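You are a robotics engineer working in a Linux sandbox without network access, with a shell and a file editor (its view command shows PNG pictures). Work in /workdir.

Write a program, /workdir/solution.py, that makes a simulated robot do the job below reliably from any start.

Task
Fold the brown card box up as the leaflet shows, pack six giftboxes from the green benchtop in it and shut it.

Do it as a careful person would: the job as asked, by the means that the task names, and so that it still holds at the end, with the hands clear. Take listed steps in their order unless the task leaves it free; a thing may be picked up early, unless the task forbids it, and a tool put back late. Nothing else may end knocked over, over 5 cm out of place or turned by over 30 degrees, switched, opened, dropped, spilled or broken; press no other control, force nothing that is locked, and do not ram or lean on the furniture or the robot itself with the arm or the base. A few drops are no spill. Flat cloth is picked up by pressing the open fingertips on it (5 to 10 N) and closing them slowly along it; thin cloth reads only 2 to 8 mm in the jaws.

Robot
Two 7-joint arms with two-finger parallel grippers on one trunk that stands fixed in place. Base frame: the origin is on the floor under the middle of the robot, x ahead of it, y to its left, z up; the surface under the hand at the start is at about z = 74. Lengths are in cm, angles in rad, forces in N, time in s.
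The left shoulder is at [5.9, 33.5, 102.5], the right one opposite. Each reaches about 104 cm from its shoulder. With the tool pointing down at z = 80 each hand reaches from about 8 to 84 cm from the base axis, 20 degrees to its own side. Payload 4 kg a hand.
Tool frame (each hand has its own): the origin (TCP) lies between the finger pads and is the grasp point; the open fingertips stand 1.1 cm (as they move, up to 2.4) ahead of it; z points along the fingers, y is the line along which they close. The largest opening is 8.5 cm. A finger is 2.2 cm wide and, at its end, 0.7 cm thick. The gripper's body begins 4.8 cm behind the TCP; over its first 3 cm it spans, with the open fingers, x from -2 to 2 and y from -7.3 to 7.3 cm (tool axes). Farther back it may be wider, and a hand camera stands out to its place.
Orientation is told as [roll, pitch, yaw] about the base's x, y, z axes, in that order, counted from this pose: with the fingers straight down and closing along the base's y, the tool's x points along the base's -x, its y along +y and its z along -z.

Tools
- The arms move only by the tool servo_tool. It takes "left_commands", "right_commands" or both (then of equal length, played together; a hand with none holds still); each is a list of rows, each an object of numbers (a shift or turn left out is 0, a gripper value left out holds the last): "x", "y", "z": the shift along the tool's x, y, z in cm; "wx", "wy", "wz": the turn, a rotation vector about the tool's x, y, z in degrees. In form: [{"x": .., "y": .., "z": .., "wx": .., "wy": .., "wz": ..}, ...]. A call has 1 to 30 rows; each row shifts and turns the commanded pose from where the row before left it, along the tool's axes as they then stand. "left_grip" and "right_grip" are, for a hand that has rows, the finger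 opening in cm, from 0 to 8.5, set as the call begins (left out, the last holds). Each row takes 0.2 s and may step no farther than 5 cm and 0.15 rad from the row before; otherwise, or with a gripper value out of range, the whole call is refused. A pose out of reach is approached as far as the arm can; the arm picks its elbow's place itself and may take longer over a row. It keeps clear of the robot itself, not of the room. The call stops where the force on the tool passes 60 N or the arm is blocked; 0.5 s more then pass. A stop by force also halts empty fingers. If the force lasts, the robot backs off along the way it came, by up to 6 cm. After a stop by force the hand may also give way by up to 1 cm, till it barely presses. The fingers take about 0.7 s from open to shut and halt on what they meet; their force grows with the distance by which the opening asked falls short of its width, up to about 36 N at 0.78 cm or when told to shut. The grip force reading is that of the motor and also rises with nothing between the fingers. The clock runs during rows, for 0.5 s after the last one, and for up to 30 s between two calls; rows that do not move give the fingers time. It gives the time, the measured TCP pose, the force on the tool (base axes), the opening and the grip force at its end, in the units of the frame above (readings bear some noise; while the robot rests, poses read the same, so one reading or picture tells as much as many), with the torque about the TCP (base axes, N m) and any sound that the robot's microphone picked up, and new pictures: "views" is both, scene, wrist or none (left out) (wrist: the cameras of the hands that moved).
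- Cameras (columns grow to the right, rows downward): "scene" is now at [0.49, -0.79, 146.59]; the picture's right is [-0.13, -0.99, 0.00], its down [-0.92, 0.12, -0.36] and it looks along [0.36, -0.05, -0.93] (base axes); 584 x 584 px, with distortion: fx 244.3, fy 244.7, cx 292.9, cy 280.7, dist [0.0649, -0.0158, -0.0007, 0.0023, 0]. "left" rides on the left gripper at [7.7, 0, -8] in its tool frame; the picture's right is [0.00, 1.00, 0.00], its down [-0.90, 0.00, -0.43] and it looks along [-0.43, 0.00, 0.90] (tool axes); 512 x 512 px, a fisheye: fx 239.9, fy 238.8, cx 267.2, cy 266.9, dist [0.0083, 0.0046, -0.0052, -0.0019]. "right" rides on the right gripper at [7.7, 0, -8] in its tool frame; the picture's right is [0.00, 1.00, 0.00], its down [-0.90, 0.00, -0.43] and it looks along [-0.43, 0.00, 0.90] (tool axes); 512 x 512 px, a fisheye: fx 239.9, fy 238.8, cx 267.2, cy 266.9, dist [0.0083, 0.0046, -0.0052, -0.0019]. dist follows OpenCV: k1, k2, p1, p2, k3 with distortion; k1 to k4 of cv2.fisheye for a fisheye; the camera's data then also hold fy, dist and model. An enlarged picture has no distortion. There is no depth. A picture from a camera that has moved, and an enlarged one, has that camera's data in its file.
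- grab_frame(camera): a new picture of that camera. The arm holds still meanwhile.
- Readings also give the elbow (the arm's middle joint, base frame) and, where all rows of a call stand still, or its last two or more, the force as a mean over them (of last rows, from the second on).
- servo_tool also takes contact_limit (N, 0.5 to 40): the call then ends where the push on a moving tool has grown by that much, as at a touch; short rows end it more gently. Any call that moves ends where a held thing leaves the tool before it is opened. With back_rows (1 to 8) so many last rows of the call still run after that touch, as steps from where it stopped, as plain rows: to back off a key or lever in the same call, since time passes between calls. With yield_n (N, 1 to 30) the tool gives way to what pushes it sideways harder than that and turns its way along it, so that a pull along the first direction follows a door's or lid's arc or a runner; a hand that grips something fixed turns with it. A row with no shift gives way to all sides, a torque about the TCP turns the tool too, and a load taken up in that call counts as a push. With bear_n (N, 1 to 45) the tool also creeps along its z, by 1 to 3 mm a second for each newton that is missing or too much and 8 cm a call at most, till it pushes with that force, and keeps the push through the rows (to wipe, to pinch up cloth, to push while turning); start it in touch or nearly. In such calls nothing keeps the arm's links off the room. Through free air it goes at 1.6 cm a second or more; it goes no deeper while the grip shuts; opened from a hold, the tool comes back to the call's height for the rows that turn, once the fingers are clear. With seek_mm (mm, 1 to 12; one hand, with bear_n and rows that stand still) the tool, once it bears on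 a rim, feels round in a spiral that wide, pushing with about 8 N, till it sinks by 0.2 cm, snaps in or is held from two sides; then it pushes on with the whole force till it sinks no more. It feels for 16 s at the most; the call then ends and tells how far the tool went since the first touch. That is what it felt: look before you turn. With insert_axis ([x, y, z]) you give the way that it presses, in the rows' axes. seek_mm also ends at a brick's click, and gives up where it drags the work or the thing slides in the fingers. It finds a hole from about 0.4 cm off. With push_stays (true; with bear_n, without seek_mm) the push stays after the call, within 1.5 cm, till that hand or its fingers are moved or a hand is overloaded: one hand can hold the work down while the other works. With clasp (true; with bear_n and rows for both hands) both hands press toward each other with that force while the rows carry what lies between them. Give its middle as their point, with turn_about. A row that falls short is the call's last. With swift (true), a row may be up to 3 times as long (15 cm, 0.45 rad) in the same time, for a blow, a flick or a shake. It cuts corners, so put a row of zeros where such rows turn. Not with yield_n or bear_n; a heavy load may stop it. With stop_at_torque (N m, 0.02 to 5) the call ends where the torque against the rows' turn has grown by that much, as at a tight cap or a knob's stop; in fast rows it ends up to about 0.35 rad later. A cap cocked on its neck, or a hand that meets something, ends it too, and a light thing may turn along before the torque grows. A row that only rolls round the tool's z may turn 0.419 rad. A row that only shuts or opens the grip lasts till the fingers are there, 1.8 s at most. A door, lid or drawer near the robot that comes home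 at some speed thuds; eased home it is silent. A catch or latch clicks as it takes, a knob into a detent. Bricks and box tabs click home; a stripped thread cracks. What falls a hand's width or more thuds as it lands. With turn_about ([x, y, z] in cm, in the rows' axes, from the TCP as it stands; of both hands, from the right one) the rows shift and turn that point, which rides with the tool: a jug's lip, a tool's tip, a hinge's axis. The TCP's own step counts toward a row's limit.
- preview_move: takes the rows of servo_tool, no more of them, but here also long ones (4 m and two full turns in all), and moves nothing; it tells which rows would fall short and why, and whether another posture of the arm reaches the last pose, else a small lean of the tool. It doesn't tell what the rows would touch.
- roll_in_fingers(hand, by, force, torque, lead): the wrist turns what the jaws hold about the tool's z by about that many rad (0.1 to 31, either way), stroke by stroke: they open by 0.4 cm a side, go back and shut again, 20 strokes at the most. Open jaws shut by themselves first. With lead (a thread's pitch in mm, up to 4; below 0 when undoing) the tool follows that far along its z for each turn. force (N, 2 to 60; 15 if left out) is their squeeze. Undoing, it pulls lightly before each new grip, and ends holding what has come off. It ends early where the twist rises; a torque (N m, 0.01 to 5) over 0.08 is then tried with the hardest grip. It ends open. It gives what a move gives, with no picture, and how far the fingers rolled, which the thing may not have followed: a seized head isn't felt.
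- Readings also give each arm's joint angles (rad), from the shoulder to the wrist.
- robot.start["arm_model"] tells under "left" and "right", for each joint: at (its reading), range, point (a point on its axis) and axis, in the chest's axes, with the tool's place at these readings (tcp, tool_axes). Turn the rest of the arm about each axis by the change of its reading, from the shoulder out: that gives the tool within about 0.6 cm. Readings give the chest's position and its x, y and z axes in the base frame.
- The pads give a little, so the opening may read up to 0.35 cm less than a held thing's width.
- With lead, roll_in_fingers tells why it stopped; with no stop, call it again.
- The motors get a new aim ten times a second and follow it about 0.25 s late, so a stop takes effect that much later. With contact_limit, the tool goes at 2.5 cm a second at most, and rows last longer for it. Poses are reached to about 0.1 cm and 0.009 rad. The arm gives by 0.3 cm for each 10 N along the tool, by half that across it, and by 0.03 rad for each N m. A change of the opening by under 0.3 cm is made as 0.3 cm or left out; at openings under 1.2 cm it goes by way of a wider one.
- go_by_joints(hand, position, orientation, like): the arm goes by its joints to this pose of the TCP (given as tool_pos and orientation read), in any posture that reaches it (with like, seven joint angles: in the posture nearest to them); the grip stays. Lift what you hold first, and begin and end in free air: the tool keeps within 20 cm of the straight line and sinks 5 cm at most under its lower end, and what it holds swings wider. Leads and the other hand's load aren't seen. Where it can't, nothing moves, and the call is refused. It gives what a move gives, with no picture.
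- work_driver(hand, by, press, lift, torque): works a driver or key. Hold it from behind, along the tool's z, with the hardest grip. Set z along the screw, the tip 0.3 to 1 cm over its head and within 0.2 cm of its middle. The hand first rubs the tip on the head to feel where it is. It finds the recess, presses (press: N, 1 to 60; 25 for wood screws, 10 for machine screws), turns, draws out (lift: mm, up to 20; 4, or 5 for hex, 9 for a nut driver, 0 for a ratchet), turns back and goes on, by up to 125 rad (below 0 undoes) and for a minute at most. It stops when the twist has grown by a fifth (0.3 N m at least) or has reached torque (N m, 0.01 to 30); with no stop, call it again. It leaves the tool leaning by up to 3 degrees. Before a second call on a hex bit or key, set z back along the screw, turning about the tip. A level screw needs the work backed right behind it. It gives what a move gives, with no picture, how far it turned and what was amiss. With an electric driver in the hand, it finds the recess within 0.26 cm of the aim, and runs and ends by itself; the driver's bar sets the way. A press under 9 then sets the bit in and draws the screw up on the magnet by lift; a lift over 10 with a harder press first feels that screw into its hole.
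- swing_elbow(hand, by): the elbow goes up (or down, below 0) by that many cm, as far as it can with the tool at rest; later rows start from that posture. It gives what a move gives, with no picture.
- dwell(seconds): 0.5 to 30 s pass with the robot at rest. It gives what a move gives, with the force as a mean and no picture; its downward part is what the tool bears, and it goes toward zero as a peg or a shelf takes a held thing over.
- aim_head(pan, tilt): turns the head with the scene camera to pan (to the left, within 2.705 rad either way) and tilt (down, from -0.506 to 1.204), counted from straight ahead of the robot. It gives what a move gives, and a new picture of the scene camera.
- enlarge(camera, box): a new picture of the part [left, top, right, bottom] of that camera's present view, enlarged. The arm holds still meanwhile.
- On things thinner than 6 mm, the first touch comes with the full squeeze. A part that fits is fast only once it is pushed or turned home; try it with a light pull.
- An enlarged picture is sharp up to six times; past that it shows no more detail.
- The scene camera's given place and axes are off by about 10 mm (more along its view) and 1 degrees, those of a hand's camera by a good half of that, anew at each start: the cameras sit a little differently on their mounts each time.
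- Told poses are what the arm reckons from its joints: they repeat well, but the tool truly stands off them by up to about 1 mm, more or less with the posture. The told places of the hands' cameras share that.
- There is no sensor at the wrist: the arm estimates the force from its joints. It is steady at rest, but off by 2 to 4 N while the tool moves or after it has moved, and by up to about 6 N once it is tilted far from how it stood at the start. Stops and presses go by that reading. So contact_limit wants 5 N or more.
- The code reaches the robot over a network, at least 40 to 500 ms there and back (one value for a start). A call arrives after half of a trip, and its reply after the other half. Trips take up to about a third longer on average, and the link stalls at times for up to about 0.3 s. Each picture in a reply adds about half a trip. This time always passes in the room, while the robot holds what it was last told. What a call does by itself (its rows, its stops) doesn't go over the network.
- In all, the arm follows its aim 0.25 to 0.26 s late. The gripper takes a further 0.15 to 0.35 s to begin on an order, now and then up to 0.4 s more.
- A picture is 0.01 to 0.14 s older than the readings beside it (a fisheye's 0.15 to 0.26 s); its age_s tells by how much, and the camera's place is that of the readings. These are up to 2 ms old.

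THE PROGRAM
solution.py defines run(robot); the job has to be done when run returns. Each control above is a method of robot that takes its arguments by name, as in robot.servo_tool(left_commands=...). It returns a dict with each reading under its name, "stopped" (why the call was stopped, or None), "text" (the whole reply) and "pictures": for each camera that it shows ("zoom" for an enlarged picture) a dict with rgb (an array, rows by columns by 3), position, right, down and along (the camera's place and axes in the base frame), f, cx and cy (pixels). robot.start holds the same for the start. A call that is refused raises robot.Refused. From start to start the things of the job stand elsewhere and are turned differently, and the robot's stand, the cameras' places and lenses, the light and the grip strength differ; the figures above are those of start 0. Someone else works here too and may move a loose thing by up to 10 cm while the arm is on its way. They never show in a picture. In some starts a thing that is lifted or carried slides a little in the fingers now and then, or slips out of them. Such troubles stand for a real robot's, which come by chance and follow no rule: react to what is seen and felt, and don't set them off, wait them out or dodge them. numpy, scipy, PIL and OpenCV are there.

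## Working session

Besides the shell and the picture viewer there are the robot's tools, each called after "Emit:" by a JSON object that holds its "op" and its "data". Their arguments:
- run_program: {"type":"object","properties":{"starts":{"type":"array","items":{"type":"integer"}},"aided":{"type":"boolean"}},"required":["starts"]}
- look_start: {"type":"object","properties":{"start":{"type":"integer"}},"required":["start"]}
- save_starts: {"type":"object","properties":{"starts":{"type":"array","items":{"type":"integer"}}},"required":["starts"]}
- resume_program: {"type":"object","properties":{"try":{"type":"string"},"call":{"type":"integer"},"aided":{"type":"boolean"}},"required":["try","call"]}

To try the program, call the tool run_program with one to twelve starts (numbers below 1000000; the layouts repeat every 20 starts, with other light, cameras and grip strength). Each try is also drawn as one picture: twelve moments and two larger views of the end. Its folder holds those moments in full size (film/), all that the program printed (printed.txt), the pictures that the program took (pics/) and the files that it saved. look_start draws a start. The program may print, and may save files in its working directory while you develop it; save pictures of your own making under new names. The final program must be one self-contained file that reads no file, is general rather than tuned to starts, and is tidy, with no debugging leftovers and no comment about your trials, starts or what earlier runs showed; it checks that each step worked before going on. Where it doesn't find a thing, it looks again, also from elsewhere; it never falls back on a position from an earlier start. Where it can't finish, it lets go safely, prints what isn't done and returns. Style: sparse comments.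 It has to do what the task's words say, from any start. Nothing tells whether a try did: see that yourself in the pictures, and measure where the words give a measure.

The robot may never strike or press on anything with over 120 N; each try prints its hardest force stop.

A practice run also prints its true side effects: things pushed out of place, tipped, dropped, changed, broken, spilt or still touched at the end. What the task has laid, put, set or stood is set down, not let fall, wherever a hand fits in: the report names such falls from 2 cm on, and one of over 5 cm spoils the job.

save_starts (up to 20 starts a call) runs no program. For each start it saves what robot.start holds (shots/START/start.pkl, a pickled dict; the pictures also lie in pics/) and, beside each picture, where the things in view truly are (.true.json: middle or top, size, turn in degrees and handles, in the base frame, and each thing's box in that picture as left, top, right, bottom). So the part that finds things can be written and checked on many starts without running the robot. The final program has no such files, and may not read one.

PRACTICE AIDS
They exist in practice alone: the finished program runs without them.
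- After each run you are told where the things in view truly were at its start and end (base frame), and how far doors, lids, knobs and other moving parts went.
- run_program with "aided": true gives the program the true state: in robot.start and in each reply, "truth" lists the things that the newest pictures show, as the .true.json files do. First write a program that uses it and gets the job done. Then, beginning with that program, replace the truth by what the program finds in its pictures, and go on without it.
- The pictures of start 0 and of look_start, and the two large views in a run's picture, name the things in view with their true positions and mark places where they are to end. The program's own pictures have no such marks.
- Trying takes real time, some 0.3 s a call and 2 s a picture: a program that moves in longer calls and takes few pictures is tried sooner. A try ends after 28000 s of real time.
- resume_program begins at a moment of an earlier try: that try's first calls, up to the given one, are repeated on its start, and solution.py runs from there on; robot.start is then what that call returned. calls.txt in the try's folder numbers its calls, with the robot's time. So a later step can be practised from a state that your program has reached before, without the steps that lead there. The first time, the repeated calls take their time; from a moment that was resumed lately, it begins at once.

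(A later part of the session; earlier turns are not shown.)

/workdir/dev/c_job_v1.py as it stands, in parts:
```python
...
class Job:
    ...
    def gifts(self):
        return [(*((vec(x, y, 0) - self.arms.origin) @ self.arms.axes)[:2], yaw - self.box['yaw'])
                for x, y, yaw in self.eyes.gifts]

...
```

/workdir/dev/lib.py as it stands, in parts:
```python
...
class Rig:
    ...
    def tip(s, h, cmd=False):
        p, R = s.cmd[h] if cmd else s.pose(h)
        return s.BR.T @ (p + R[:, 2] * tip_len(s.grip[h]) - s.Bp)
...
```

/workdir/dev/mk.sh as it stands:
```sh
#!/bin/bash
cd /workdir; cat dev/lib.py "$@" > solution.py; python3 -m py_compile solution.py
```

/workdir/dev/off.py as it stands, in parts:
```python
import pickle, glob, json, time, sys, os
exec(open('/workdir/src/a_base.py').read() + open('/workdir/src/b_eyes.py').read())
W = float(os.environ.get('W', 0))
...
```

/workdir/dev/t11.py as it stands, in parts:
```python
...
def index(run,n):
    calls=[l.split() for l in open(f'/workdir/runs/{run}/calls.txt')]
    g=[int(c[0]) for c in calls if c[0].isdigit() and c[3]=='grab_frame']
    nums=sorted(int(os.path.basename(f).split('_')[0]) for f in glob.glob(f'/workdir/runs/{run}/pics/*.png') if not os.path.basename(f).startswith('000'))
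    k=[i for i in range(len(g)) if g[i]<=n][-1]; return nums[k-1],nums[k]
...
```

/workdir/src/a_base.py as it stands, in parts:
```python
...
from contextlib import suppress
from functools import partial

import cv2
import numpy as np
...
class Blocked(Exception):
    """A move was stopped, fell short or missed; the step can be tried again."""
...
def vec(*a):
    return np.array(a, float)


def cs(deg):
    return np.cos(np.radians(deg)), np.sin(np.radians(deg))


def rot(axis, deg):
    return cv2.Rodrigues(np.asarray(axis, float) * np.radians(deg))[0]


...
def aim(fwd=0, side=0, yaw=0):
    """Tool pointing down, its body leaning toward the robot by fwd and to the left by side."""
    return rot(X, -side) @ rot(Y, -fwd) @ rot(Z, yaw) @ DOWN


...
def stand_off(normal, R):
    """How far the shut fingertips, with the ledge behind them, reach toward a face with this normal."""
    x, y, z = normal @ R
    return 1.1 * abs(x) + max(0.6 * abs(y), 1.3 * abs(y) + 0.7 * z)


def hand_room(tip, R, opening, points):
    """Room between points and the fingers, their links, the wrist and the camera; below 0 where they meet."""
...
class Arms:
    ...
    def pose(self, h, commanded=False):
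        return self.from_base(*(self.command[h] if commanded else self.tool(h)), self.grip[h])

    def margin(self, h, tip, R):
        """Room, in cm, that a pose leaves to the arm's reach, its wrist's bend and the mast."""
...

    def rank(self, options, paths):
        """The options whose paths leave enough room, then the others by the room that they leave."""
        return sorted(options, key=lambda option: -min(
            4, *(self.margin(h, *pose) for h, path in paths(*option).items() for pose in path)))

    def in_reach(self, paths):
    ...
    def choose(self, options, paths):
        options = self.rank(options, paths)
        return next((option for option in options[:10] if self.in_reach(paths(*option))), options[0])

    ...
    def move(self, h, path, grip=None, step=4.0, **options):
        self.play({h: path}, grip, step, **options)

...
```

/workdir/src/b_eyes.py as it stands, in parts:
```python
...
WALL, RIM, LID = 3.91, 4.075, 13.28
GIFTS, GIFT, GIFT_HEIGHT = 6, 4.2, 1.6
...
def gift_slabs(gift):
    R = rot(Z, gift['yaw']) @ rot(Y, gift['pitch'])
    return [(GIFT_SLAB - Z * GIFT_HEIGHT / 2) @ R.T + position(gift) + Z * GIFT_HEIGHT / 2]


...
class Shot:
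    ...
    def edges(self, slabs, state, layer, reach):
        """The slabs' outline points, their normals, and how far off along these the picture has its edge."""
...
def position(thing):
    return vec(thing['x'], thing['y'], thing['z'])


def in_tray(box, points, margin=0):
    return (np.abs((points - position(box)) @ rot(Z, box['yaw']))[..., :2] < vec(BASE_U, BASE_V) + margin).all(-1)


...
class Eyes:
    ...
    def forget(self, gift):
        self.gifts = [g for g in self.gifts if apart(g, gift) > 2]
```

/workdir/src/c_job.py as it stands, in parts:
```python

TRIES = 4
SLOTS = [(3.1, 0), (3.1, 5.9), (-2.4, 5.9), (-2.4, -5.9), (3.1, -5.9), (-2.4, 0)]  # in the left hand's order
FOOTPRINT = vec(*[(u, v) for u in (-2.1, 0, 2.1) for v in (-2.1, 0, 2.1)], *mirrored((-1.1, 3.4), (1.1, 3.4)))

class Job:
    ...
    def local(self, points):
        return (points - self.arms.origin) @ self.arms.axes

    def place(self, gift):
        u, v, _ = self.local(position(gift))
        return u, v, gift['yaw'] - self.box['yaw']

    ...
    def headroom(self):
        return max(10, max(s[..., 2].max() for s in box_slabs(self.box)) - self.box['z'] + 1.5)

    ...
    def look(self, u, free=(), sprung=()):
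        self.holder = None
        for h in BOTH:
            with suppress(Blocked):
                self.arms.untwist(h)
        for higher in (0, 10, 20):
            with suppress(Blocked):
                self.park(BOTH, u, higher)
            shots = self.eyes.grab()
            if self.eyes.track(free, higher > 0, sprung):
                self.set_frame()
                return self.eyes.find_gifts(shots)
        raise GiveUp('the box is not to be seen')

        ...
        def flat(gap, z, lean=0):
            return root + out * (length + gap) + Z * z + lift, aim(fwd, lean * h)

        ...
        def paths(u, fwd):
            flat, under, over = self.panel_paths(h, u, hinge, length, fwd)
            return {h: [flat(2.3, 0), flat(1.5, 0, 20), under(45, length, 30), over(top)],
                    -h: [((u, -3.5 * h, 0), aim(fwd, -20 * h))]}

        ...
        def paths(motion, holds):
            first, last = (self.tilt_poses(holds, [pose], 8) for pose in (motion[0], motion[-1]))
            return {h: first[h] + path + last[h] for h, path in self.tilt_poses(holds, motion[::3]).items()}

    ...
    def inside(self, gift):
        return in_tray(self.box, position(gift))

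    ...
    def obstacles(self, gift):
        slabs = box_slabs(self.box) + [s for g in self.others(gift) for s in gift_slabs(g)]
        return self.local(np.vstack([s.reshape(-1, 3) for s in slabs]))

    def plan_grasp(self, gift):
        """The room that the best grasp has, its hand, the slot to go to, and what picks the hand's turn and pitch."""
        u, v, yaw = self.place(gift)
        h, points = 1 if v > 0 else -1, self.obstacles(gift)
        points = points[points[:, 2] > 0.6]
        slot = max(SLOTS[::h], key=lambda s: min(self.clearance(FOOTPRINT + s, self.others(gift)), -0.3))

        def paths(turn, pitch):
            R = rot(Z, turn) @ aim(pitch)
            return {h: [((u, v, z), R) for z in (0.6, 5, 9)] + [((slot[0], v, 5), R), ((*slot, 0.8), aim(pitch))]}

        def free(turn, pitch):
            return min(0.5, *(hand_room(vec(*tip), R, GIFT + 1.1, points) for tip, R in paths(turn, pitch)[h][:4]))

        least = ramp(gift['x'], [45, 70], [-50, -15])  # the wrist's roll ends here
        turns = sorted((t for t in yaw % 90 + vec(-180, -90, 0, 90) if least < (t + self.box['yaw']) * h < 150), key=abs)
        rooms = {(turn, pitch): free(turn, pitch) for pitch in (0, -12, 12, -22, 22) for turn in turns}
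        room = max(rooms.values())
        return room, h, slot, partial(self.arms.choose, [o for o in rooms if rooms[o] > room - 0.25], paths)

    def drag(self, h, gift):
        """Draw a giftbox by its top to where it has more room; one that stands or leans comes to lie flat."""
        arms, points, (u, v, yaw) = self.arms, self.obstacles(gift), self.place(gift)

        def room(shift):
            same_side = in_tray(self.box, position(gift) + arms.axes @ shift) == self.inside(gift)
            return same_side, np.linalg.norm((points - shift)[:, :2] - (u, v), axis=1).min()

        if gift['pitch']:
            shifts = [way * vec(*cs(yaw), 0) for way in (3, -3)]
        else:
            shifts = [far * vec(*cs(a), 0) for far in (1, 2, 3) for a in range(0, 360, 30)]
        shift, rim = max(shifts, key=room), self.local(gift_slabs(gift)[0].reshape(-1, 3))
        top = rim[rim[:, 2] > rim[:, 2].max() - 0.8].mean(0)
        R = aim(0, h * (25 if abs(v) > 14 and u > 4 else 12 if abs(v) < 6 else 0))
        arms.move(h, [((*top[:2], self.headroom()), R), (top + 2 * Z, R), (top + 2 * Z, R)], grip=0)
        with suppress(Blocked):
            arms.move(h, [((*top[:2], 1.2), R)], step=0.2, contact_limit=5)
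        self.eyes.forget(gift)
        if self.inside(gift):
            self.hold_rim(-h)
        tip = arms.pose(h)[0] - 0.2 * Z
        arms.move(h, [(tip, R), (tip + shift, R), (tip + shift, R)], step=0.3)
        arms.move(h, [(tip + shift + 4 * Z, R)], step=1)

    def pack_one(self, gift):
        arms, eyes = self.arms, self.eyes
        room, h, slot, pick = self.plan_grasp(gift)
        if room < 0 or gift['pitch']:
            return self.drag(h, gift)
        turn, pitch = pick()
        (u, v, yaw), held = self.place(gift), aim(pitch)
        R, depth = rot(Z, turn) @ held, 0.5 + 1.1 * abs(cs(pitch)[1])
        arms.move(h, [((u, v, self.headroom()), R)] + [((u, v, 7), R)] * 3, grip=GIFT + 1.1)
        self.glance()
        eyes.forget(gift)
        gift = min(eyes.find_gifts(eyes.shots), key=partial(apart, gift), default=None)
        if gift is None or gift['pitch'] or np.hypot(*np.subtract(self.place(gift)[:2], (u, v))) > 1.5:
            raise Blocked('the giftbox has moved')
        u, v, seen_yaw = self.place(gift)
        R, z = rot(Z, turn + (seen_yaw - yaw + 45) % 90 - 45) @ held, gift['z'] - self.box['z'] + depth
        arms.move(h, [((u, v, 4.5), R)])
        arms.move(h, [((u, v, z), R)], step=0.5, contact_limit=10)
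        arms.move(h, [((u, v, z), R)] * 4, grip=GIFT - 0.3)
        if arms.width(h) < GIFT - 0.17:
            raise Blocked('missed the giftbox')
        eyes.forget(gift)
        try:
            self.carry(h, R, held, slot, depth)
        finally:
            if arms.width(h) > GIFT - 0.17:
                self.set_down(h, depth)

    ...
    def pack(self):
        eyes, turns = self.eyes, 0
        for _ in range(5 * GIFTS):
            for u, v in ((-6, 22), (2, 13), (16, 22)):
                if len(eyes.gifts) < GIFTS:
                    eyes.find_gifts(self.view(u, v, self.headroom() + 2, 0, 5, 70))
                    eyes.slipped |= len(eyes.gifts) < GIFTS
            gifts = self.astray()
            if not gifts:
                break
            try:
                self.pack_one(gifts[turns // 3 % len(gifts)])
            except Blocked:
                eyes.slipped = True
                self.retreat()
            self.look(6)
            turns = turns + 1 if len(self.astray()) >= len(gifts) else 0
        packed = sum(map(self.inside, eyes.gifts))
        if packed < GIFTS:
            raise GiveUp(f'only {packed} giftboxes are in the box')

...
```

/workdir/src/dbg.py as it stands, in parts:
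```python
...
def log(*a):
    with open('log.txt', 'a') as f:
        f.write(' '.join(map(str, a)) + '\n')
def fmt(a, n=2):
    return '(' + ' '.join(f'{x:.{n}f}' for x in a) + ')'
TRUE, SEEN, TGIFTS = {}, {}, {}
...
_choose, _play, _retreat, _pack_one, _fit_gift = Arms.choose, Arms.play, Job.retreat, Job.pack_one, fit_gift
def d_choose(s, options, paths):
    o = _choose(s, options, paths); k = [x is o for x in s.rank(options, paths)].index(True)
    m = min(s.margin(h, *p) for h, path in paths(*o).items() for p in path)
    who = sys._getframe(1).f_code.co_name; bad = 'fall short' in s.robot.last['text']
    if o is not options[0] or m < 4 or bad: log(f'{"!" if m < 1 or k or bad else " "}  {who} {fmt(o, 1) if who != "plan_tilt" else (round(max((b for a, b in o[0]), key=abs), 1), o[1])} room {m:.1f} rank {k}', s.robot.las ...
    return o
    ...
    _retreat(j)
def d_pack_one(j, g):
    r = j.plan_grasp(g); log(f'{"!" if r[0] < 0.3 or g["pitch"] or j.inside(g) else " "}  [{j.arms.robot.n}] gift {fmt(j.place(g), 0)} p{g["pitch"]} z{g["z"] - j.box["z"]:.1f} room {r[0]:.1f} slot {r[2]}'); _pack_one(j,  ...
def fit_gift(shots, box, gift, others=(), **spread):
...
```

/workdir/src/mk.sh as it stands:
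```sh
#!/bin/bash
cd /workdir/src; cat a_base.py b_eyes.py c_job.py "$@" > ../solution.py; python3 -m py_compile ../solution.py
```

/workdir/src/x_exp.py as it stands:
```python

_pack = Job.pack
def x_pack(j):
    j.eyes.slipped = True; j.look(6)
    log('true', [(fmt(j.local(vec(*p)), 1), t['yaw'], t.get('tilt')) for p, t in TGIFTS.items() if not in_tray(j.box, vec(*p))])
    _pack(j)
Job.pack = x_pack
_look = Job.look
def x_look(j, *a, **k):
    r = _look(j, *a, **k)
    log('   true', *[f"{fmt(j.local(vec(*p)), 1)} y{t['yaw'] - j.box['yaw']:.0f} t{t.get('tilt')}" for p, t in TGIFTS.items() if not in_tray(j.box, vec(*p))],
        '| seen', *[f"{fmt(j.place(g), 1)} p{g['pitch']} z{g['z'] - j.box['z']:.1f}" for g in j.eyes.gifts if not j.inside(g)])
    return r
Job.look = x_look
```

```bash
cd /workdir && cut -c1-190 runs/077_start219/log.txt | grep -v "look sh" | head -70; grep -E "drag" runs/077_start219/moves.txt | cut -c1-150 | head -24
```

```text
-- step 12 at call 322
   true (-1.5 -23.0 2.0) y-91 t26 (-3.5 -20.5 0.8) y-34 t0 | seen (-1.5 -23.2 7.3) p0 z0.0 (-3.6 -20.4 55.4) p0 z0.0
true [('(-1.5 -23.0 2.0)', -104.0, 26), ('(-3.5 -20.5 0.8)', -47.0, 0)]
!  [325] gift (-4 -20 55) p0 z0.0 room -0.4 slot (3.1, -5.9)
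!  [326] drag:1092 right hand out of reach, approached as far as the arm can: row 6 (row 6: joint 4 at its end (1 is at the shoulder); short by 1.3 cm and 0.0 rad)
!RETREAT ['pack:1175', 'pack_one:1106', 'drag:1092'] a hand fell short
   true (-1.5 -22.9 2.0) y-91 t26 (-3.5 -20.4 0.8) y-34 t0 | seen (-1.5 -23.2 6.3) p0 z0.0 (-3.6 -20.4 55.9) p0 z0.0
!  [330] gift (-4 -20 56) p0 z0.0 room -0.4 slot (3.1, -5.9)
!  [331] drag:1092 right hand out of reach, approached as far as the arm can: row 6 (row 6: joint 4 at its end (1 is at the shoulder); short by 0.7 cm and 0.0 rad)
!  [332] drag:1094 right hand out of reach, approached as far as the arm can: row 7 (row 7: joint 4 at its end (1 is at the shoulder); short by 0.4 cm and 0.0 rad)
   true (-1.4 -23.0 2.0) y-90 t25 (-3.5 -20.5 0.8) y-34 t0 | seen (-1.4 -23.2 6.6) p0 z0.0 (-3.6 -20.4 54.7) p0 z0.0
!  [337] gift (-4 -20 55) p0 z0.0 room -0.3 slot (3.1, -5.9)
!  [338] drag:1092 right hand out of reach, approached as far as the arm can: row 6 (row 6: joint 4 at its end (1 is at the shoulder); short by 1.2 cm and 0.0 rad)
!RETREAT ['pack:1175', 'pack_one:1106', 'drag:1092'] a hand fell short
   true (-1.4 -23.0 2.0) y-90 t25 (-3.5 -20.4 0.8) y-34 t0 | seen (-1.4 -23.2 4.9) p0 z0.0 (-3.6 -20.4 54.5) p0 z0.0
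!  [342] gift (-1 -23 5) p0 z0.0 room -0.7 slot (3.1, -5.9)
!  [344] drag:1094 stopped in row 4 (right hand): the force on the tool changed by as much as was asked; the commanded pose now lies on the row's line, as far along as the tool got
   true (-1.4 -23.0 1.9) y-90 t24 (-3.5 -20.5 0.8) y-34 t0 | seen (-1.3 -23.3 6.3) p0 z0.0 (-3.6 -20.4 54.5) p0 z0.0
!  [349] gift (-1 -23 6) p0 z0.0 room -0.6 slot (3.1, -5.9)
!  [351] drag:1094 stopped in row 4 (right hand): the force on the tool changed by as much as was asked; the commanded pose now lies on the row's line, as far along as the tool got
   true (-1.2 -23.1 1.9) y-90 t23 (-3.5 -20.3 0.8) y-34 t0 | seen (-1.2 -23.3 6.0) p0 z0.0 (-3.6 -20.4 54.9) p0 z0.0
!  [356] gift (-1 -23 6) p0 z0.0 room -0.5 slot (3.1, -5.9)
!  [358] drag:1094 stopped in row 5 (right hand): the force on the tool changed by as much as was asked; the commanded pose now lies on the row's line, as far along as the tool got
   true (-1.2 -23.1 1.9) y-90 t23 (-3.6 -20.4 0.8) y-35 t0 | seen (-1.2 -23.4 5.3) p0 z0.0 (-3.6 -20.4 55.1) p0 z0.0
!  [363] gift (-4 -20 55) p0 z0.0 room -0.0 slot (3.1, -5.9)
!  [364] drag:1092 right hand out of reach, approached as far as the arm can: row 6 (row 6: joint 4 at its end (1 is at the shoulder); short by 1.0 cm and 0.0 rad)
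!  [365] drag:1094 right hand out of reach, approached as far as the arm can: row 7 (row 7: joint 4 at its end (1 is at the shoulder); short by 0.4 cm and 0.0 rad)
   true (-1.3 -23.1 1.9) y-90 t23 (-3.6 -20.4 0.8) y-35 t0 | seen (-1.2 -23.4 5.2) p0 z0.0 (-3.6 -20.4 55.1) p0 z0.0
!  [370] gift (-4 -20 55) p0 z0.0 room -0.0 slot (3.1, -5.9)
!  [371] drag:1092 right hand out of reach, approached as far as the arm can: row 6 (row 6: joint 4 at its end (1 is at the shoulder); short by 0.7 cm and 0.0 rad)
!  [372] drag:1094 right hand out of reach, approached as far as the arm can: row 7 (row 7: joint 4 at its end (1 is at the shoulder); short by 0.4 cm and 0.0 rad)
   true (-1.3 -23.1 1.9) y-90 t23 (-3.7 -20.4 0.8) y-35 t0 | seen (-1.2 -23.4 5.1) p0 z0.0 (-3.7 -20.4 54.9) p0 z0.0
!  [377] gift (-4 -20 55) p0 z0.0 room -0.0 slot (3.1, -5.9)
!  [378] drag:1092 right hand out of reach, approached as far as the arm can: row 6 (row 6: joint 4 at its end (1 is at the shoulder); short by 1.0 cm and 0.0 rad)
!RETREAT ['pack:1175', 'pack_one:1106', 'drag:1092'] a hand fell short
   true (-1.3 -23.1 1.9) y-90 t23 (-3.6 -20.4 0.8) y-35 t0 | seen (-1.2 -23.4 5.0) p0 z0.0 (-3.6 -20.4 55.1) p0 z0.0
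!  [382] gift (-1 -23 5) p0 z0.0 room -0.5 slot (3.1, -5.9)
!  [384] drag:1094 stopped in row 5 (right hand): the force on the tool changed by as much as was asked; the commanded pose now lies on the row's line, as far along as the tool got
   true (-1.1 -23.2 1.8) y-90 t22 (-3.6 -20.4 0.8) y-35 t0 | seen (-1.2 -23.4 5.1) p0 z0.0 (-3.7 -20.3 55.4) p0 z0.0
!  [389] gift (-1 -23 5) p0 z0.0 room -0.4 slot (3.1, -5.9)
!  [391] drag:1094 stopped in row 5 (right hand): the force on the tool changed by as much as was asked; the commanded pose now lies on the row's line, as far along as the tool got
   true (-1.1 -23.3 1.8) y-90 t22 (-3.6 -20.4 0.8) y-35 t0 | seen (-1.1 -23.4 4.1) p0 z0.0 (-3.7 -20.3 55.2) p0 z0.0
!  [396] gift (-1 -23 4) p0 z0.0 room -0.4 slot (3.1, -5.9)
!  [398] drag:1094 stopped in row 6 (right hand): the force on the tool changed by as much as was asked; the commanded pose now lies on the row's line, as far along as the tool got
   true (-1.0 -23.3 1.8) y-90 t21 (-3.6 -20.4 0.8) y-35 t0 | seen (-1.1 -23.5 4.6) p0 z0.0 (-3.7 -20.3 55.4) p0 z0.0
!  [403] gift (-4 -20 55) p0 z0.0 room 0.2 slot (3.1, -5.9)
!  pack_one (-34.6 12.0) room -4.4 rank 0 right hand would fall short: row 1, 2, 3 (row 1: joint 4 at its end (1 is at the shoulder); short by 8.4 cm and 0.332 rad; another
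!  [406] pack_one:1110 right hand out of reach, approached as far as the arm can: row 7 (row 7: joint 4 at its end (1 is at the shoulder); short by 2.1 cm and 0.0 rad)
!RETREAT ['pack:1175', 'pack_one:1110'] a hand fell short
   true (-1.0 -23.3 1.8) y-90 t21 (-3.6 -20.4 0.8) y-35 t0 | seen (-1.0 -23.5 4.3) p0 z0.0 (-3.7 -20.3 55.5) p0 z0.0
!  [410] gift (-4 -20 55) p0 z0.0 room 0.2 slot (3.1, -5.9)
!  pack_one (-34.5 12.0) room -4.3 rank 0 right hand would fall short: row 1, 2, 3 (row 1: joint 4 at its end (1 is at the shoulder); short by 8.3 cm and 0.332 rad; another
!  [413] pack_one:1110 right hand out of reach, approached as far as the arm can: row 7 (row 7: joint 4 at its end (1 is at the shoulder); short by 2.4 cm and 0.0 rad)
!RETREAT ['pack:1175', 'pack_one:1110'] a hand fell short
   true (-1.0 -23.2 1.8) y-90 t21 (-3.6 -20.4 0.8) y-35 t0 | seen (-1.1 -23.5 4.6) p0 z0.0 (-3.7 -20.3 55.3) p0 z0.0
!  [417] gift (-4 -20 55) p0 z0.0 room 0.2 slot (3.1, -5.9)
!  pack_one (-34.7 12.0) room -4.4 rank 0 right hand would fall short: row 1, 2, 3 (row 1: joint 4 at its end (1 is at the shoulder); short by 8.2 cm and 0.314 rad; another
!  [420] pack_one:1110 right hand out of reach, approached as far as the arm can: row 7 (row 7: joint 4 at its end (1 is at the shoulder); short by 2.1 cm and 0.0 rad)
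!RETREAT ['pack:1175', 'pack_one:1110'] a hand fell short
   true (-1.0 -23.3 1.8) y-90 t21 (-3.6 -20.4 0.8) y-35 t0 | seen (-1.0 -23.5 4.0) p0 z0.0 (-3.6 -20.4 55.1) p0 z0.0
!  [424] gift (-1 -24 4) p0 z0.0 room -0.3 slot (3.1, -5.9)
!  [426] drag:1094 stopped in row 5 (right hand): the force on the tool changed by as much as was asked; the commanded pose now lies on the row's line, as far along as the tool got
   true (-1.0 -23.3 1.8) y-90 t21 (-3.7 -20.4 0.8) y-35 t0 | seen (-1.0 -23.5 3.8) p0 z0.0 (-3.7 -20.3 55.1) p0 z0.0
!  [431] gift (-1 -24 4) p0 z0.0 room -0.3 slot (3.1, -5.9)
!  [433] drag:1094 stopped in row 5 (right hand): the force on the tool changed by as much as was asked; the commanded pose now lies on the row's line, as far along as the tool got
   true (-1.0 -23.4 1.8) y-90 t20 (-3.7 -20.3 0.8) y-35 t0 | seen (-1.0 -23.5 4.2) p0 z0.0 (-3.7 -20.3 55.2) p0 z0.0
!  [438] gift (-1 -24 4) p0 z0.0 room -0.3 slot (3.1, -5.9)
!  [440] drag:1094 stopped in row 5 (right hand): the force on the tool changed by as much as was asked; the commanded pose now lies on the row's line, as far along as the tool got
   true (-0.9 -23.3 1.8) y-91 t20 (-3.7 -20.3 0.8) y-35 t0 | seen (-1.0 -23.6 4.5) p0 z0.0 (-3.7 -20.2 55.3) p0 z0.0
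   [445] gift (-4 -20 55) p0 z0.0 room 0.4 slot (3.1, -5.9)
[326] drag:1092 r (-3.54 -20.24 4.78) d(0.0 0.0 0.0) F(-2 -1 0) w0.00 s59 q(70 58 64) 
[331] drag:1092 r (-3.49 -20.32 4.36) d(-0.1 -0.0 -0.8) F(-0 1 -0) w0.00 s62 q(71 60 64) 
[332] drag:1094 r (-3.40 -20.21 3.24) d(0.0 0.0 0.0) F(-1 1 -2) w0.00 s66 q(74 63 61) 
[333] drag:1099 r (-3.26 -17.11 3.21) d(-0.1 -0.1 -0.2) F(-1 0 1) w0.00 s65 q(74 64 58) 
[334] drag:1100 r (-3.25 -17.10 7.17) d(-0.2 -0.1 -0.1) F(-1 -1 -2) w0.00 s65 q(64 66 64) 
[338] drag:1092 r (-3.55 -20.33 4.71) d(0.0 0.0 0.0) F(-3 -1 1) w0.00 s61 q(70 59 64) 
[343] drag:1092 r (-1.43 -23.10 3.65) d(0.1 -0.1 -0.0) F(-0 -0 0) w0.00 s66 q(73 63 71) 
[344] drag:1094 r (-1.40 -23.09 3.28) d(0.0 0.0 0.0) F(-0 -1 2) w0.00 s65 q(74 63 71) 
[345] drag:1099 r (1.21 -24.55 3.04) d(-0.0 -0.0 0.0) F(-1 0 -0) w0.00 s66 q(75 64 78) 
[346] drag:1100 r (1.17 -24.57 7.05) d(0.0 -0.0 0.0) F(-2 -1 -0) w0.00 s67 q(65 67 85) 
[350] drag:1092 r (-1.31 -23.31 3.63) d(-0.0 0.0 -0.0) F(-2 1 0) w0.00 s62 q(74 60 73) 
[351] drag:1094 r (-1.31 -23.30 3.20) d(0.0 0.0 0.0) F(-1 0 0) w0.00 s62 q(75 60 72) 
[352] drag:1099 r (1.25 -24.81 2.96) d(0.0 0.0 0.0) F(-1 -0 -0) w0.00 s62 q(75 61 80) 
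[353] drag:1100 r (1.26 -24.80 7.00) d(0.0 0.0 0.0) F(-3 1 -0) w0.00 s62 q(64 64 87) 
[357] drag:1092 r (-1.29 -23.37 3.59) d(0.1 0.0 0.0) F(-0 -0 -0) w0.00 s58 q(73 56 74) 
[358] drag:1094 r (-1.29 -23.36 3.15) d(0.0 0.0 0.0) F(1 -0 2) w0.00 s58 q(74 56 74) 
[359] drag:1099 r (1.32 -24.92 2.92) d(-0.0 0.1 0.0) F(-2 -0 -1) w0.00 s58 q(74 58 82) 
[360] drag:1100 r (1.32 -24.96 6.96) d(-0.0 0.1 -0.0) F(-2 -0 2) w0.00 s58 q(63 61 89) 
[364] drag:1092 r (-3.49 -20.26 4.55) d(-0.1 -0.1 -0.9) F(-1 -1 1) w0.00 s61 q(70 60 64) 
[365] drag:1094 r (-3.36 -20.16 3.45) d(0.0 0.0 0.0) F(-1 -1 1) w0.00 s65 q(74 63 61) 
[366] drag:1099 r (-3.33 -17.16 3.27) d(-0.0 -0.0 -0.0) F(-2 -1 -0) w0.00 s64 q(74 63 56) 
[367] drag:1100 r (-3.36 -17.23 7.29) d(0.0 0.1 -0.0) F(-1 0 -0) w0.00 s64 q(64 65 63) 
[371] drag:1092 r (-3.61 -20.22 4.28) d(-0.0 -0.1 -0.7) F(1 1 0) w0.00 s62 q(71 61 63) 
[372] drag:1094 r (-3.43 -20.13 3.20) d(0.0 0.0 0.0) F(-1 1 1) w0.00 s67 q(74 64 61) 
```

```bash
cd /workdir && cp src/c_job.py dev/c_job_v2.py && python3 - <<'EOF'
p = 'src/c_job.py'
s = open(p).read()
def sub(a, b):
    global s
    assert s.count(a) == 1, a
    s = s.replace(a, b)

sub("""        rooms = {(turn, pitch): free(turn, pitch) for pitch in (0, -12, 12, -22, 22) for turn in turns}
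""", """        reach = {(turn, pitch): self.arms.leeway(paths(turn, pitch)) for pitch in (0, -12, 12, -22, 22) for turn in turns}
        rooms = {option: free(*option) for option in reach if reach[option] > min(max(reach.values()) - 1, 0)}
""")

old = s[s.index("    def drag(self, h, gift):"):s.index("        with suppress(Blocked):\n            arms.move(h, [((*top[:2], 1.2), R)]")]
new = '''    def merit(self, gift, shift):
        """How a giftbox would lie after a shift: on its side of the tray's wall, off the bench's edges, with room."""
        end = position(gift) + self.arms.axes @ shift
        spot = self.local(end)
        safe = end[0] >= min(gift['x'], 27) and abs(spot[1]) <= max(abs(spot[1] - shift[1]), 24)
        room = np.linalg.norm((self.obstacles(gift) - spot)[:, :2], axis=1).min()
        return in_tray(self.box, end) == self.inside(gift), safe, room

    def shove(self, h, gift):
        """Push a giftbox along the bench by its side, to where it has more room."""
        arms, points, (u, v, _) = self.arms, self.obstacles(gift), self.place(gift)
        merit = partial(self.merit, gift)
        shifts = sorted((4.8 * vec(*cs(a), 0) for a in range(0, 360, 20)), key=merit, reverse=True)
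        for shift, fwd in product(shifts, LEANS):
            R = aim(fwd)
            middle = vec(u, v, 0.4 + stand_off(Z, R))
            start, end = middle - shift, middle + 0.35 * shift
            if (merit(shift) > merit(0 * shift) and arms.leeway({h: [(start, R), (start + 5 * Z, R), (end, R)]}) > 1
                    and min(hand_room(start, R, 0, points), hand_room(end, R, 0, points[points[:, 2] > 2])) > 0):
                break
        else:
            return self.drag(h, gift)
        self.eyes.forget(gift)
        arms.move(h, [((*start[:2], self.headroom()), R)] + [(start + 4.5 * Z, R)] * 2, grip=0)
        arms.move(h, [(start, R), (end, R)], step=0.5, contact_limit=10)
        arms.move(h, [(middle, R), (middle + 5 * Z, R)], step=1)

    def drag(self, h, gift):
        """Draw a giftbox by its top to where it has more room; one that stands or leans comes to lie flat."""
        arms, (u, v, yaw) = self.arms, self.place(gift)
        if gift['pitch']:
            shifts = [way * vec(*cs(yaw), 0) for way in (3, -3)]
        else:
            shifts = [far * vec(*cs(a), 0) for far in (1, 2, 3) for a in range(0, 360, 30)]
        shift, rim = max(shifts, key=partial(self.merit, gift)), self.local(gift_slabs(gift)[0].reshape(-1, 3))
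        top = rim[rim[:, 2] > rim[:, 2].max() - 0.8].mean(0)
        side = h * (25 if abs(v) > 14 and u > 4 else 12 if abs(v) < 6 else 0)
        R, = arms.choose([(aim(fwd, side),) for fwd in LEANS], lambda R: {h: [(top, R), (top + shift, R)]})
        arms.move(h, [((*top[:2], self.headroom()), R), (top + 3 * Z, R), (top + 3 * Z, R)], grip=0)
'''
sub(old, new)
sub("    def pack_one(self, gift):", "    def pack_one(self, gift, attempt):")
sub("            return self.drag(h, gift)\n        turn, pitch = pick()", "            return (self.shove if attempt % 2 and not self.inside(gift) else self.drag)(h, gift)\n        turn, pitch = pick()")
sub("self.pack_one(gifts[turns // 3 % len(gifts)])", "self.pack_one(gifts[turns // 3 % len(gifts)], turns)")
sub("for _ in range(5 * GIFTS):", "for _ in range(7 * GIFTS):")
sub("TRIES = 4\n", "TRIES = 4\nLEANS = 0, -12, -24, 12\n")
open(p, 'w').write(s)

p = 'src/a_base.py'
s = open(p).read()
sub("""    def rank(self, options, paths):
        \"\"\"The options whose paths leave enough room, then the others by the room that they leave.\"\"\"
        return sorted(options, key=lambda option: -min(
            4, *(self.margin(h, *pose) for h, path in paths(*option).items() for pose in path)))
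""", """    def leeway(self, paths):
        return min(self.margin(h, *pose) for h, path in paths.items() for pose in path)

    def rank(self, options, paths):
        \"\"\"The options whose paths leave enough room, then the others by the room that they leave.\"\"\"
        return sorted(options, key=lambda option: -min(4, self.leeway(paths(*option))))
""")
sub("from functools import partial\n", "from functools import partial\nfrom itertools import product\n")
open(p, 'w').write(s)

p = 'src/dbg.py'
s = open(p).read()
sub("def d_pack_one(j, g):", "def d_pack_one(j, g, attempt):")
sub("_pack_one(j, g)\n", "_pack_one(j, g, attempt)\n")
sub("""{fmt(o, 1) if who != "plan_tilt" else""", """{"" if who == "drag" else fmt(o, 1) if who != "plan_tilt" else""")
open(p, 'w').write(s)
EOF
src/mk.sh dbg.py x_res.py x_exp.py && echo built
```

```text
built
```

Emit:
{"op": "resume_program", "data": {"try": "076_start219", "call": 322, "aided": true}}

```text
start 219: the program ran to its end; ended at 825 s after 83 calls; force stops 0; side effects: none; picture: runs/078_start219/film.png
truly, at the start (base frame, cm): brown card box middle [35.1, -9.0, 74.1], turned -103.0 degrees; giftbox middle [24.9, 11.6, 74.8], turned -61.0 degrees; brown card box inside top [35.2, -9.1, 74.3], turned -103.0 degrees; giftbox middle [40.9, -28.8, 74.8], turned -102.0 degrees; giftbox middle [33.0, 11.1, 74.8], turned -58.0 degrees; giftbox middle [34.2, -36.1, 74.8], turned -103.0 degrees; giftbox middle [43.6, 10.9, 74.8], turned -55.0 degrees; giftbox middle [26.5, -27.2, 74.8], turned -48.0 degrees; yellow earring card middle [48.5, -53.4, 77.5], turned -90.0 degrees; yellow earring card middle [42.7, -53.4, 77.5], turned -90.0 degrees; brown card box left side middle [37.7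, 2.8, 74.1], turned to 0.0 degrees (shut 90.0, open 0.0); red earring card middle [48.5, -60.0, 77.5], turned -90.0 degrees; brown card box left front ear middle [28.7, 4.8, 74.1], turned to 0.0 degrees (shut 90.0, open 0.0); brown card box left back ear middle [46.5, 0.8, 74.1], turned to 0.0 degrees (shut 90.0, open 0.0); green earring card middle [36.9, -53.4, 77.5], turned -90.0 degrees; green earring card middle [42.7, -60.0, 77.5], turned -90.0 degrees
truly, at the end (base frame, cm): brown card box inside top [34.5, -8.0, 74.3], turned -104.0 degrees; brown card box right lid wing middle [32.5, -17.4, 76.4], turned to 95.3 degrees (shut 90.0, open 0.0); brown card box right side middle [31.9, -17.8, 76.1], turned to 89.8 degrees (shut 90.0, open 0.0); brown card box left lid wing middle [37.2, 1.2, 76.4], turned to 94.0 degrees (shut 90.0, open 0.0); brown card box left side middle [36.8, 1.9, 76.1], turned to 89.8 degrees (shut 90.0, open 0.0); brown card box lid middle [35.0, -8.1, 77.9], turned to 94.5 degrees (shut 90.0, open 0.0); brown card box back wall middle [41.4, -9.7, 76.1], turned to 86.9 degrees (shut 90.0, open 0.0); brown card box wall top middle [27.7, -6.3, 78.0], turned to 93.5 degrees (shut 90.0, open 0.0); brown card box lid flap middle [28.5, -6.5, 76.2], turned to 84.9 degrees (shut 90.0, open 0.0); brown card box inner wall middle [28.1, -6.4, 76.1], turned to 85.5 degrees (shut 90.0, open 0.0); brown card box front wall middle [27.4, -6.2, 76.1], turned to 89.2 degrees (shut 90.0, open 0.0); green earring card middle [36.9, -53.4, 77.5], turned -90.0 degrees; yellow earring card middle [42.7, -53.4, 77.5], turned -90.0 degrees; yellow earring card middle [48.5, -53.4, 77.5], turned -90.0 degrees; red earring card middle [36.9, -60.0, 77.5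], turned -90.0 degrees; green earring card middle [42.7, -60.0, 77.5], turned -90.0 degrees
truly, parts that move: brown card box left side turns from 90 (shut) to 0 (open) degrees: 0 at the start, 0 to 147.1 on the way, 89.8 at the end; brown card box left front ear turns from 90 (shut) to 0 (open) degrees: 0 at the start, -31.1 to 153.4 on the way, 89.5 at the end; brown card box left back ear turns from 90 (shut) to 0 (open) degrees: 0 at the start, -31.1 to 154.3 on the way, 89.3 at the end; brown card box right back ear turns from 90 (shut) to 0 (open) degrees: 0 at the start, -36.6 to 152.9 on the way, 89.3 at the end; brown card box right side turns from 90 (shut) to 0 (open) degrees: 0 at the start, 0 to 148.4 on the way, 89.8 at the end; brown card box right lid wing turns from 90 (shut) to 0 (open) degrees: 0 at the start, 0 to 160.4 on the way, 95.3 at the end; brown card box front wall turns from 90 (shut) to 0 (open) degrees: -0 at the start, -0 to 90.7 on the way, 89.2 at the end; brown card box back wall turns from 90 (shut) to 0 (open) degrees: -0 at the start, -0.6 to 90.6 on the way, 86.9 at the end
```

```bash
cd /workdir && d=$(ls -d runs/0*_start219 | tail -1) && echo $d && cut -c1-170 $d/log.txt | grep -vE "^ \[[0-9]+\] (look|glance|carry) sh" | head -40
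```

```text
runs/078_start219
-- step 12 at call 322
   true (-1.5 -23.0 2.0) y-91 t26 (-3.5 -20.5 0.8) y-34 t0 | seen (-1.5 -23.2 7.2) p0 z0.0 (-3.6 -20.4 55.4) p0 z0.0
true [('(-1.5 -23.0 2.0)', -104.0, 26), ('(-3.5 -20.5 0.8)', -47.0, 0)]
!  [325] gift (-2 -23 7) p0 z0.0 room -1.0 slot (3.1, -5.9)
   drag  room 4.7 rank 0 
!  [328] drag:1122 stopped in row 9 (right hand): the force on the tool changed by as much as was asked; the commanded pose now lies on the row's line, as far along as th
   true (-1.4 -23.0 1.9) y-91 t24 (-3.7 -20.4 0.8) y-34 t0 | seen (-1.4 -23.2 6.0) p0 z0.0 (-3.7 -20.4 55.3) p0 z0.0
!  [333] gift (-4 -20 55) p0 z0.0 room -0.8 slot (3.1, -5.9)
   true (0.6 -21.9 0.8) y-133 t0 (-0.2 -16.3 0.8) y-45 t0 | seen (-0.3 -16.2 45.4) p0 z0.0 (0.5 -21.8 47.2) p0 z0.0
   [339] gift (1 -22 47) p0 z0.0 room 0.5 slot (3.1, -5.9)
   pack_one (-42.8 -22.0) room 7.4 rank 0 
   held (0.1 0.2 -0.0) p-0 0.90/0.66 true (0.1 -0.0 0.1) t0
   true (-0.2 -16.3 0.8) y-45 t0 | seen (-0.2 -16.2 45.6) p0 z0.0
   [356] gift (-0 -16 46) p0 z0.0 room 0.5 slot (-2.4, -5.9)
   pack_one (45.6 -12.0) room 8.5 rank 0 
![367] carry sh0.94 err(-0.3 0.2)-0.2   
   held (-0.0 0.2 -0.0) p1 0.91/0.47 true (-0.1 0.1 -0.0) t0
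   true | seen
   true | seen
-- step 13 at call 376
   shut (-1.0 20.0) room 6.2 rank 0 
   true | seen
!DONE 405 calls 179s S:90/90 EF:90/90 EB:89/89 F:89/94/86 B:87/94/85 W:94/95
```

```bash
cd /workdir && cat > src/x_exp.py <<'EOF'

_carry, DROPS = Job.carry, []
def x_carry(j, h, R, held, slot, depth):
    arms = j.arms; tip = arms.pose(h)[0]
    near = [vec(*j.place(g)[:2], 0) for g in j.eyes.gifts if not j.inside(g) and j.place(g)[1] * h > 0]
    if h in DROPS or not near or abs(tip[1]) < 11:
        return _carry(j, h, R, held, slot, depth)
    DROPS.append(h)
    rng = np.random.default_rng(int(abs(j.box['x']) * 1000) + h)
    spot = min(near, key=lambda p: np.linalg.norm((p - tip)[:2]))
    way = (tip - spot) * (1, 1, 0); way = rot(Z, rng.uniform(-40, 40)) @ way / np.linalg.norm(way)
    spot = spot + way * rng.uniform(1.5, 3.6); z = depth + RIM + 0.65
    arms.move(h, [((*tip[:2], z), R)], step=1.2, carrying=True)
    arms.move(h, [((*spot[:2], z), R)] * 2, step=2, carrying=True)
    arms.move(h, [((*spot[:2], z), R)] * 4, grip=GIFT + 1)
    arms.move(h, [((*spot[:2], z), R)] * 4, grip=GIFT - 0.3)
    log('!TANGLE', h, fmt(spot, 1))
    raise Blocked('tangle')
Job.carry = x_carry
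_look = Job.look
def x_look(j, *a, **k):
    r = _look(j, *a, **k)
    odd = [f"{fmt(j.local(vec(*p)), 1)} t{t.get('tilt')}" for p, t in TGIFTS.items() if t.get('tilt', 0) > 5 or p[2] > 75.5]
    if odd: log('!   odd', *odd)
    return r
Job.look = x_look
for _n in ('shove', 'drag'):
    def _w(j, h, g, f=getattr(Job, _n), n=_n):
        log('!   ' + n, h); return f(j, h, g)
    setattr(Job, _n, _w)
EOF
src/mk.sh dbg.py x_exp.py && echo built
```

```text
built
```

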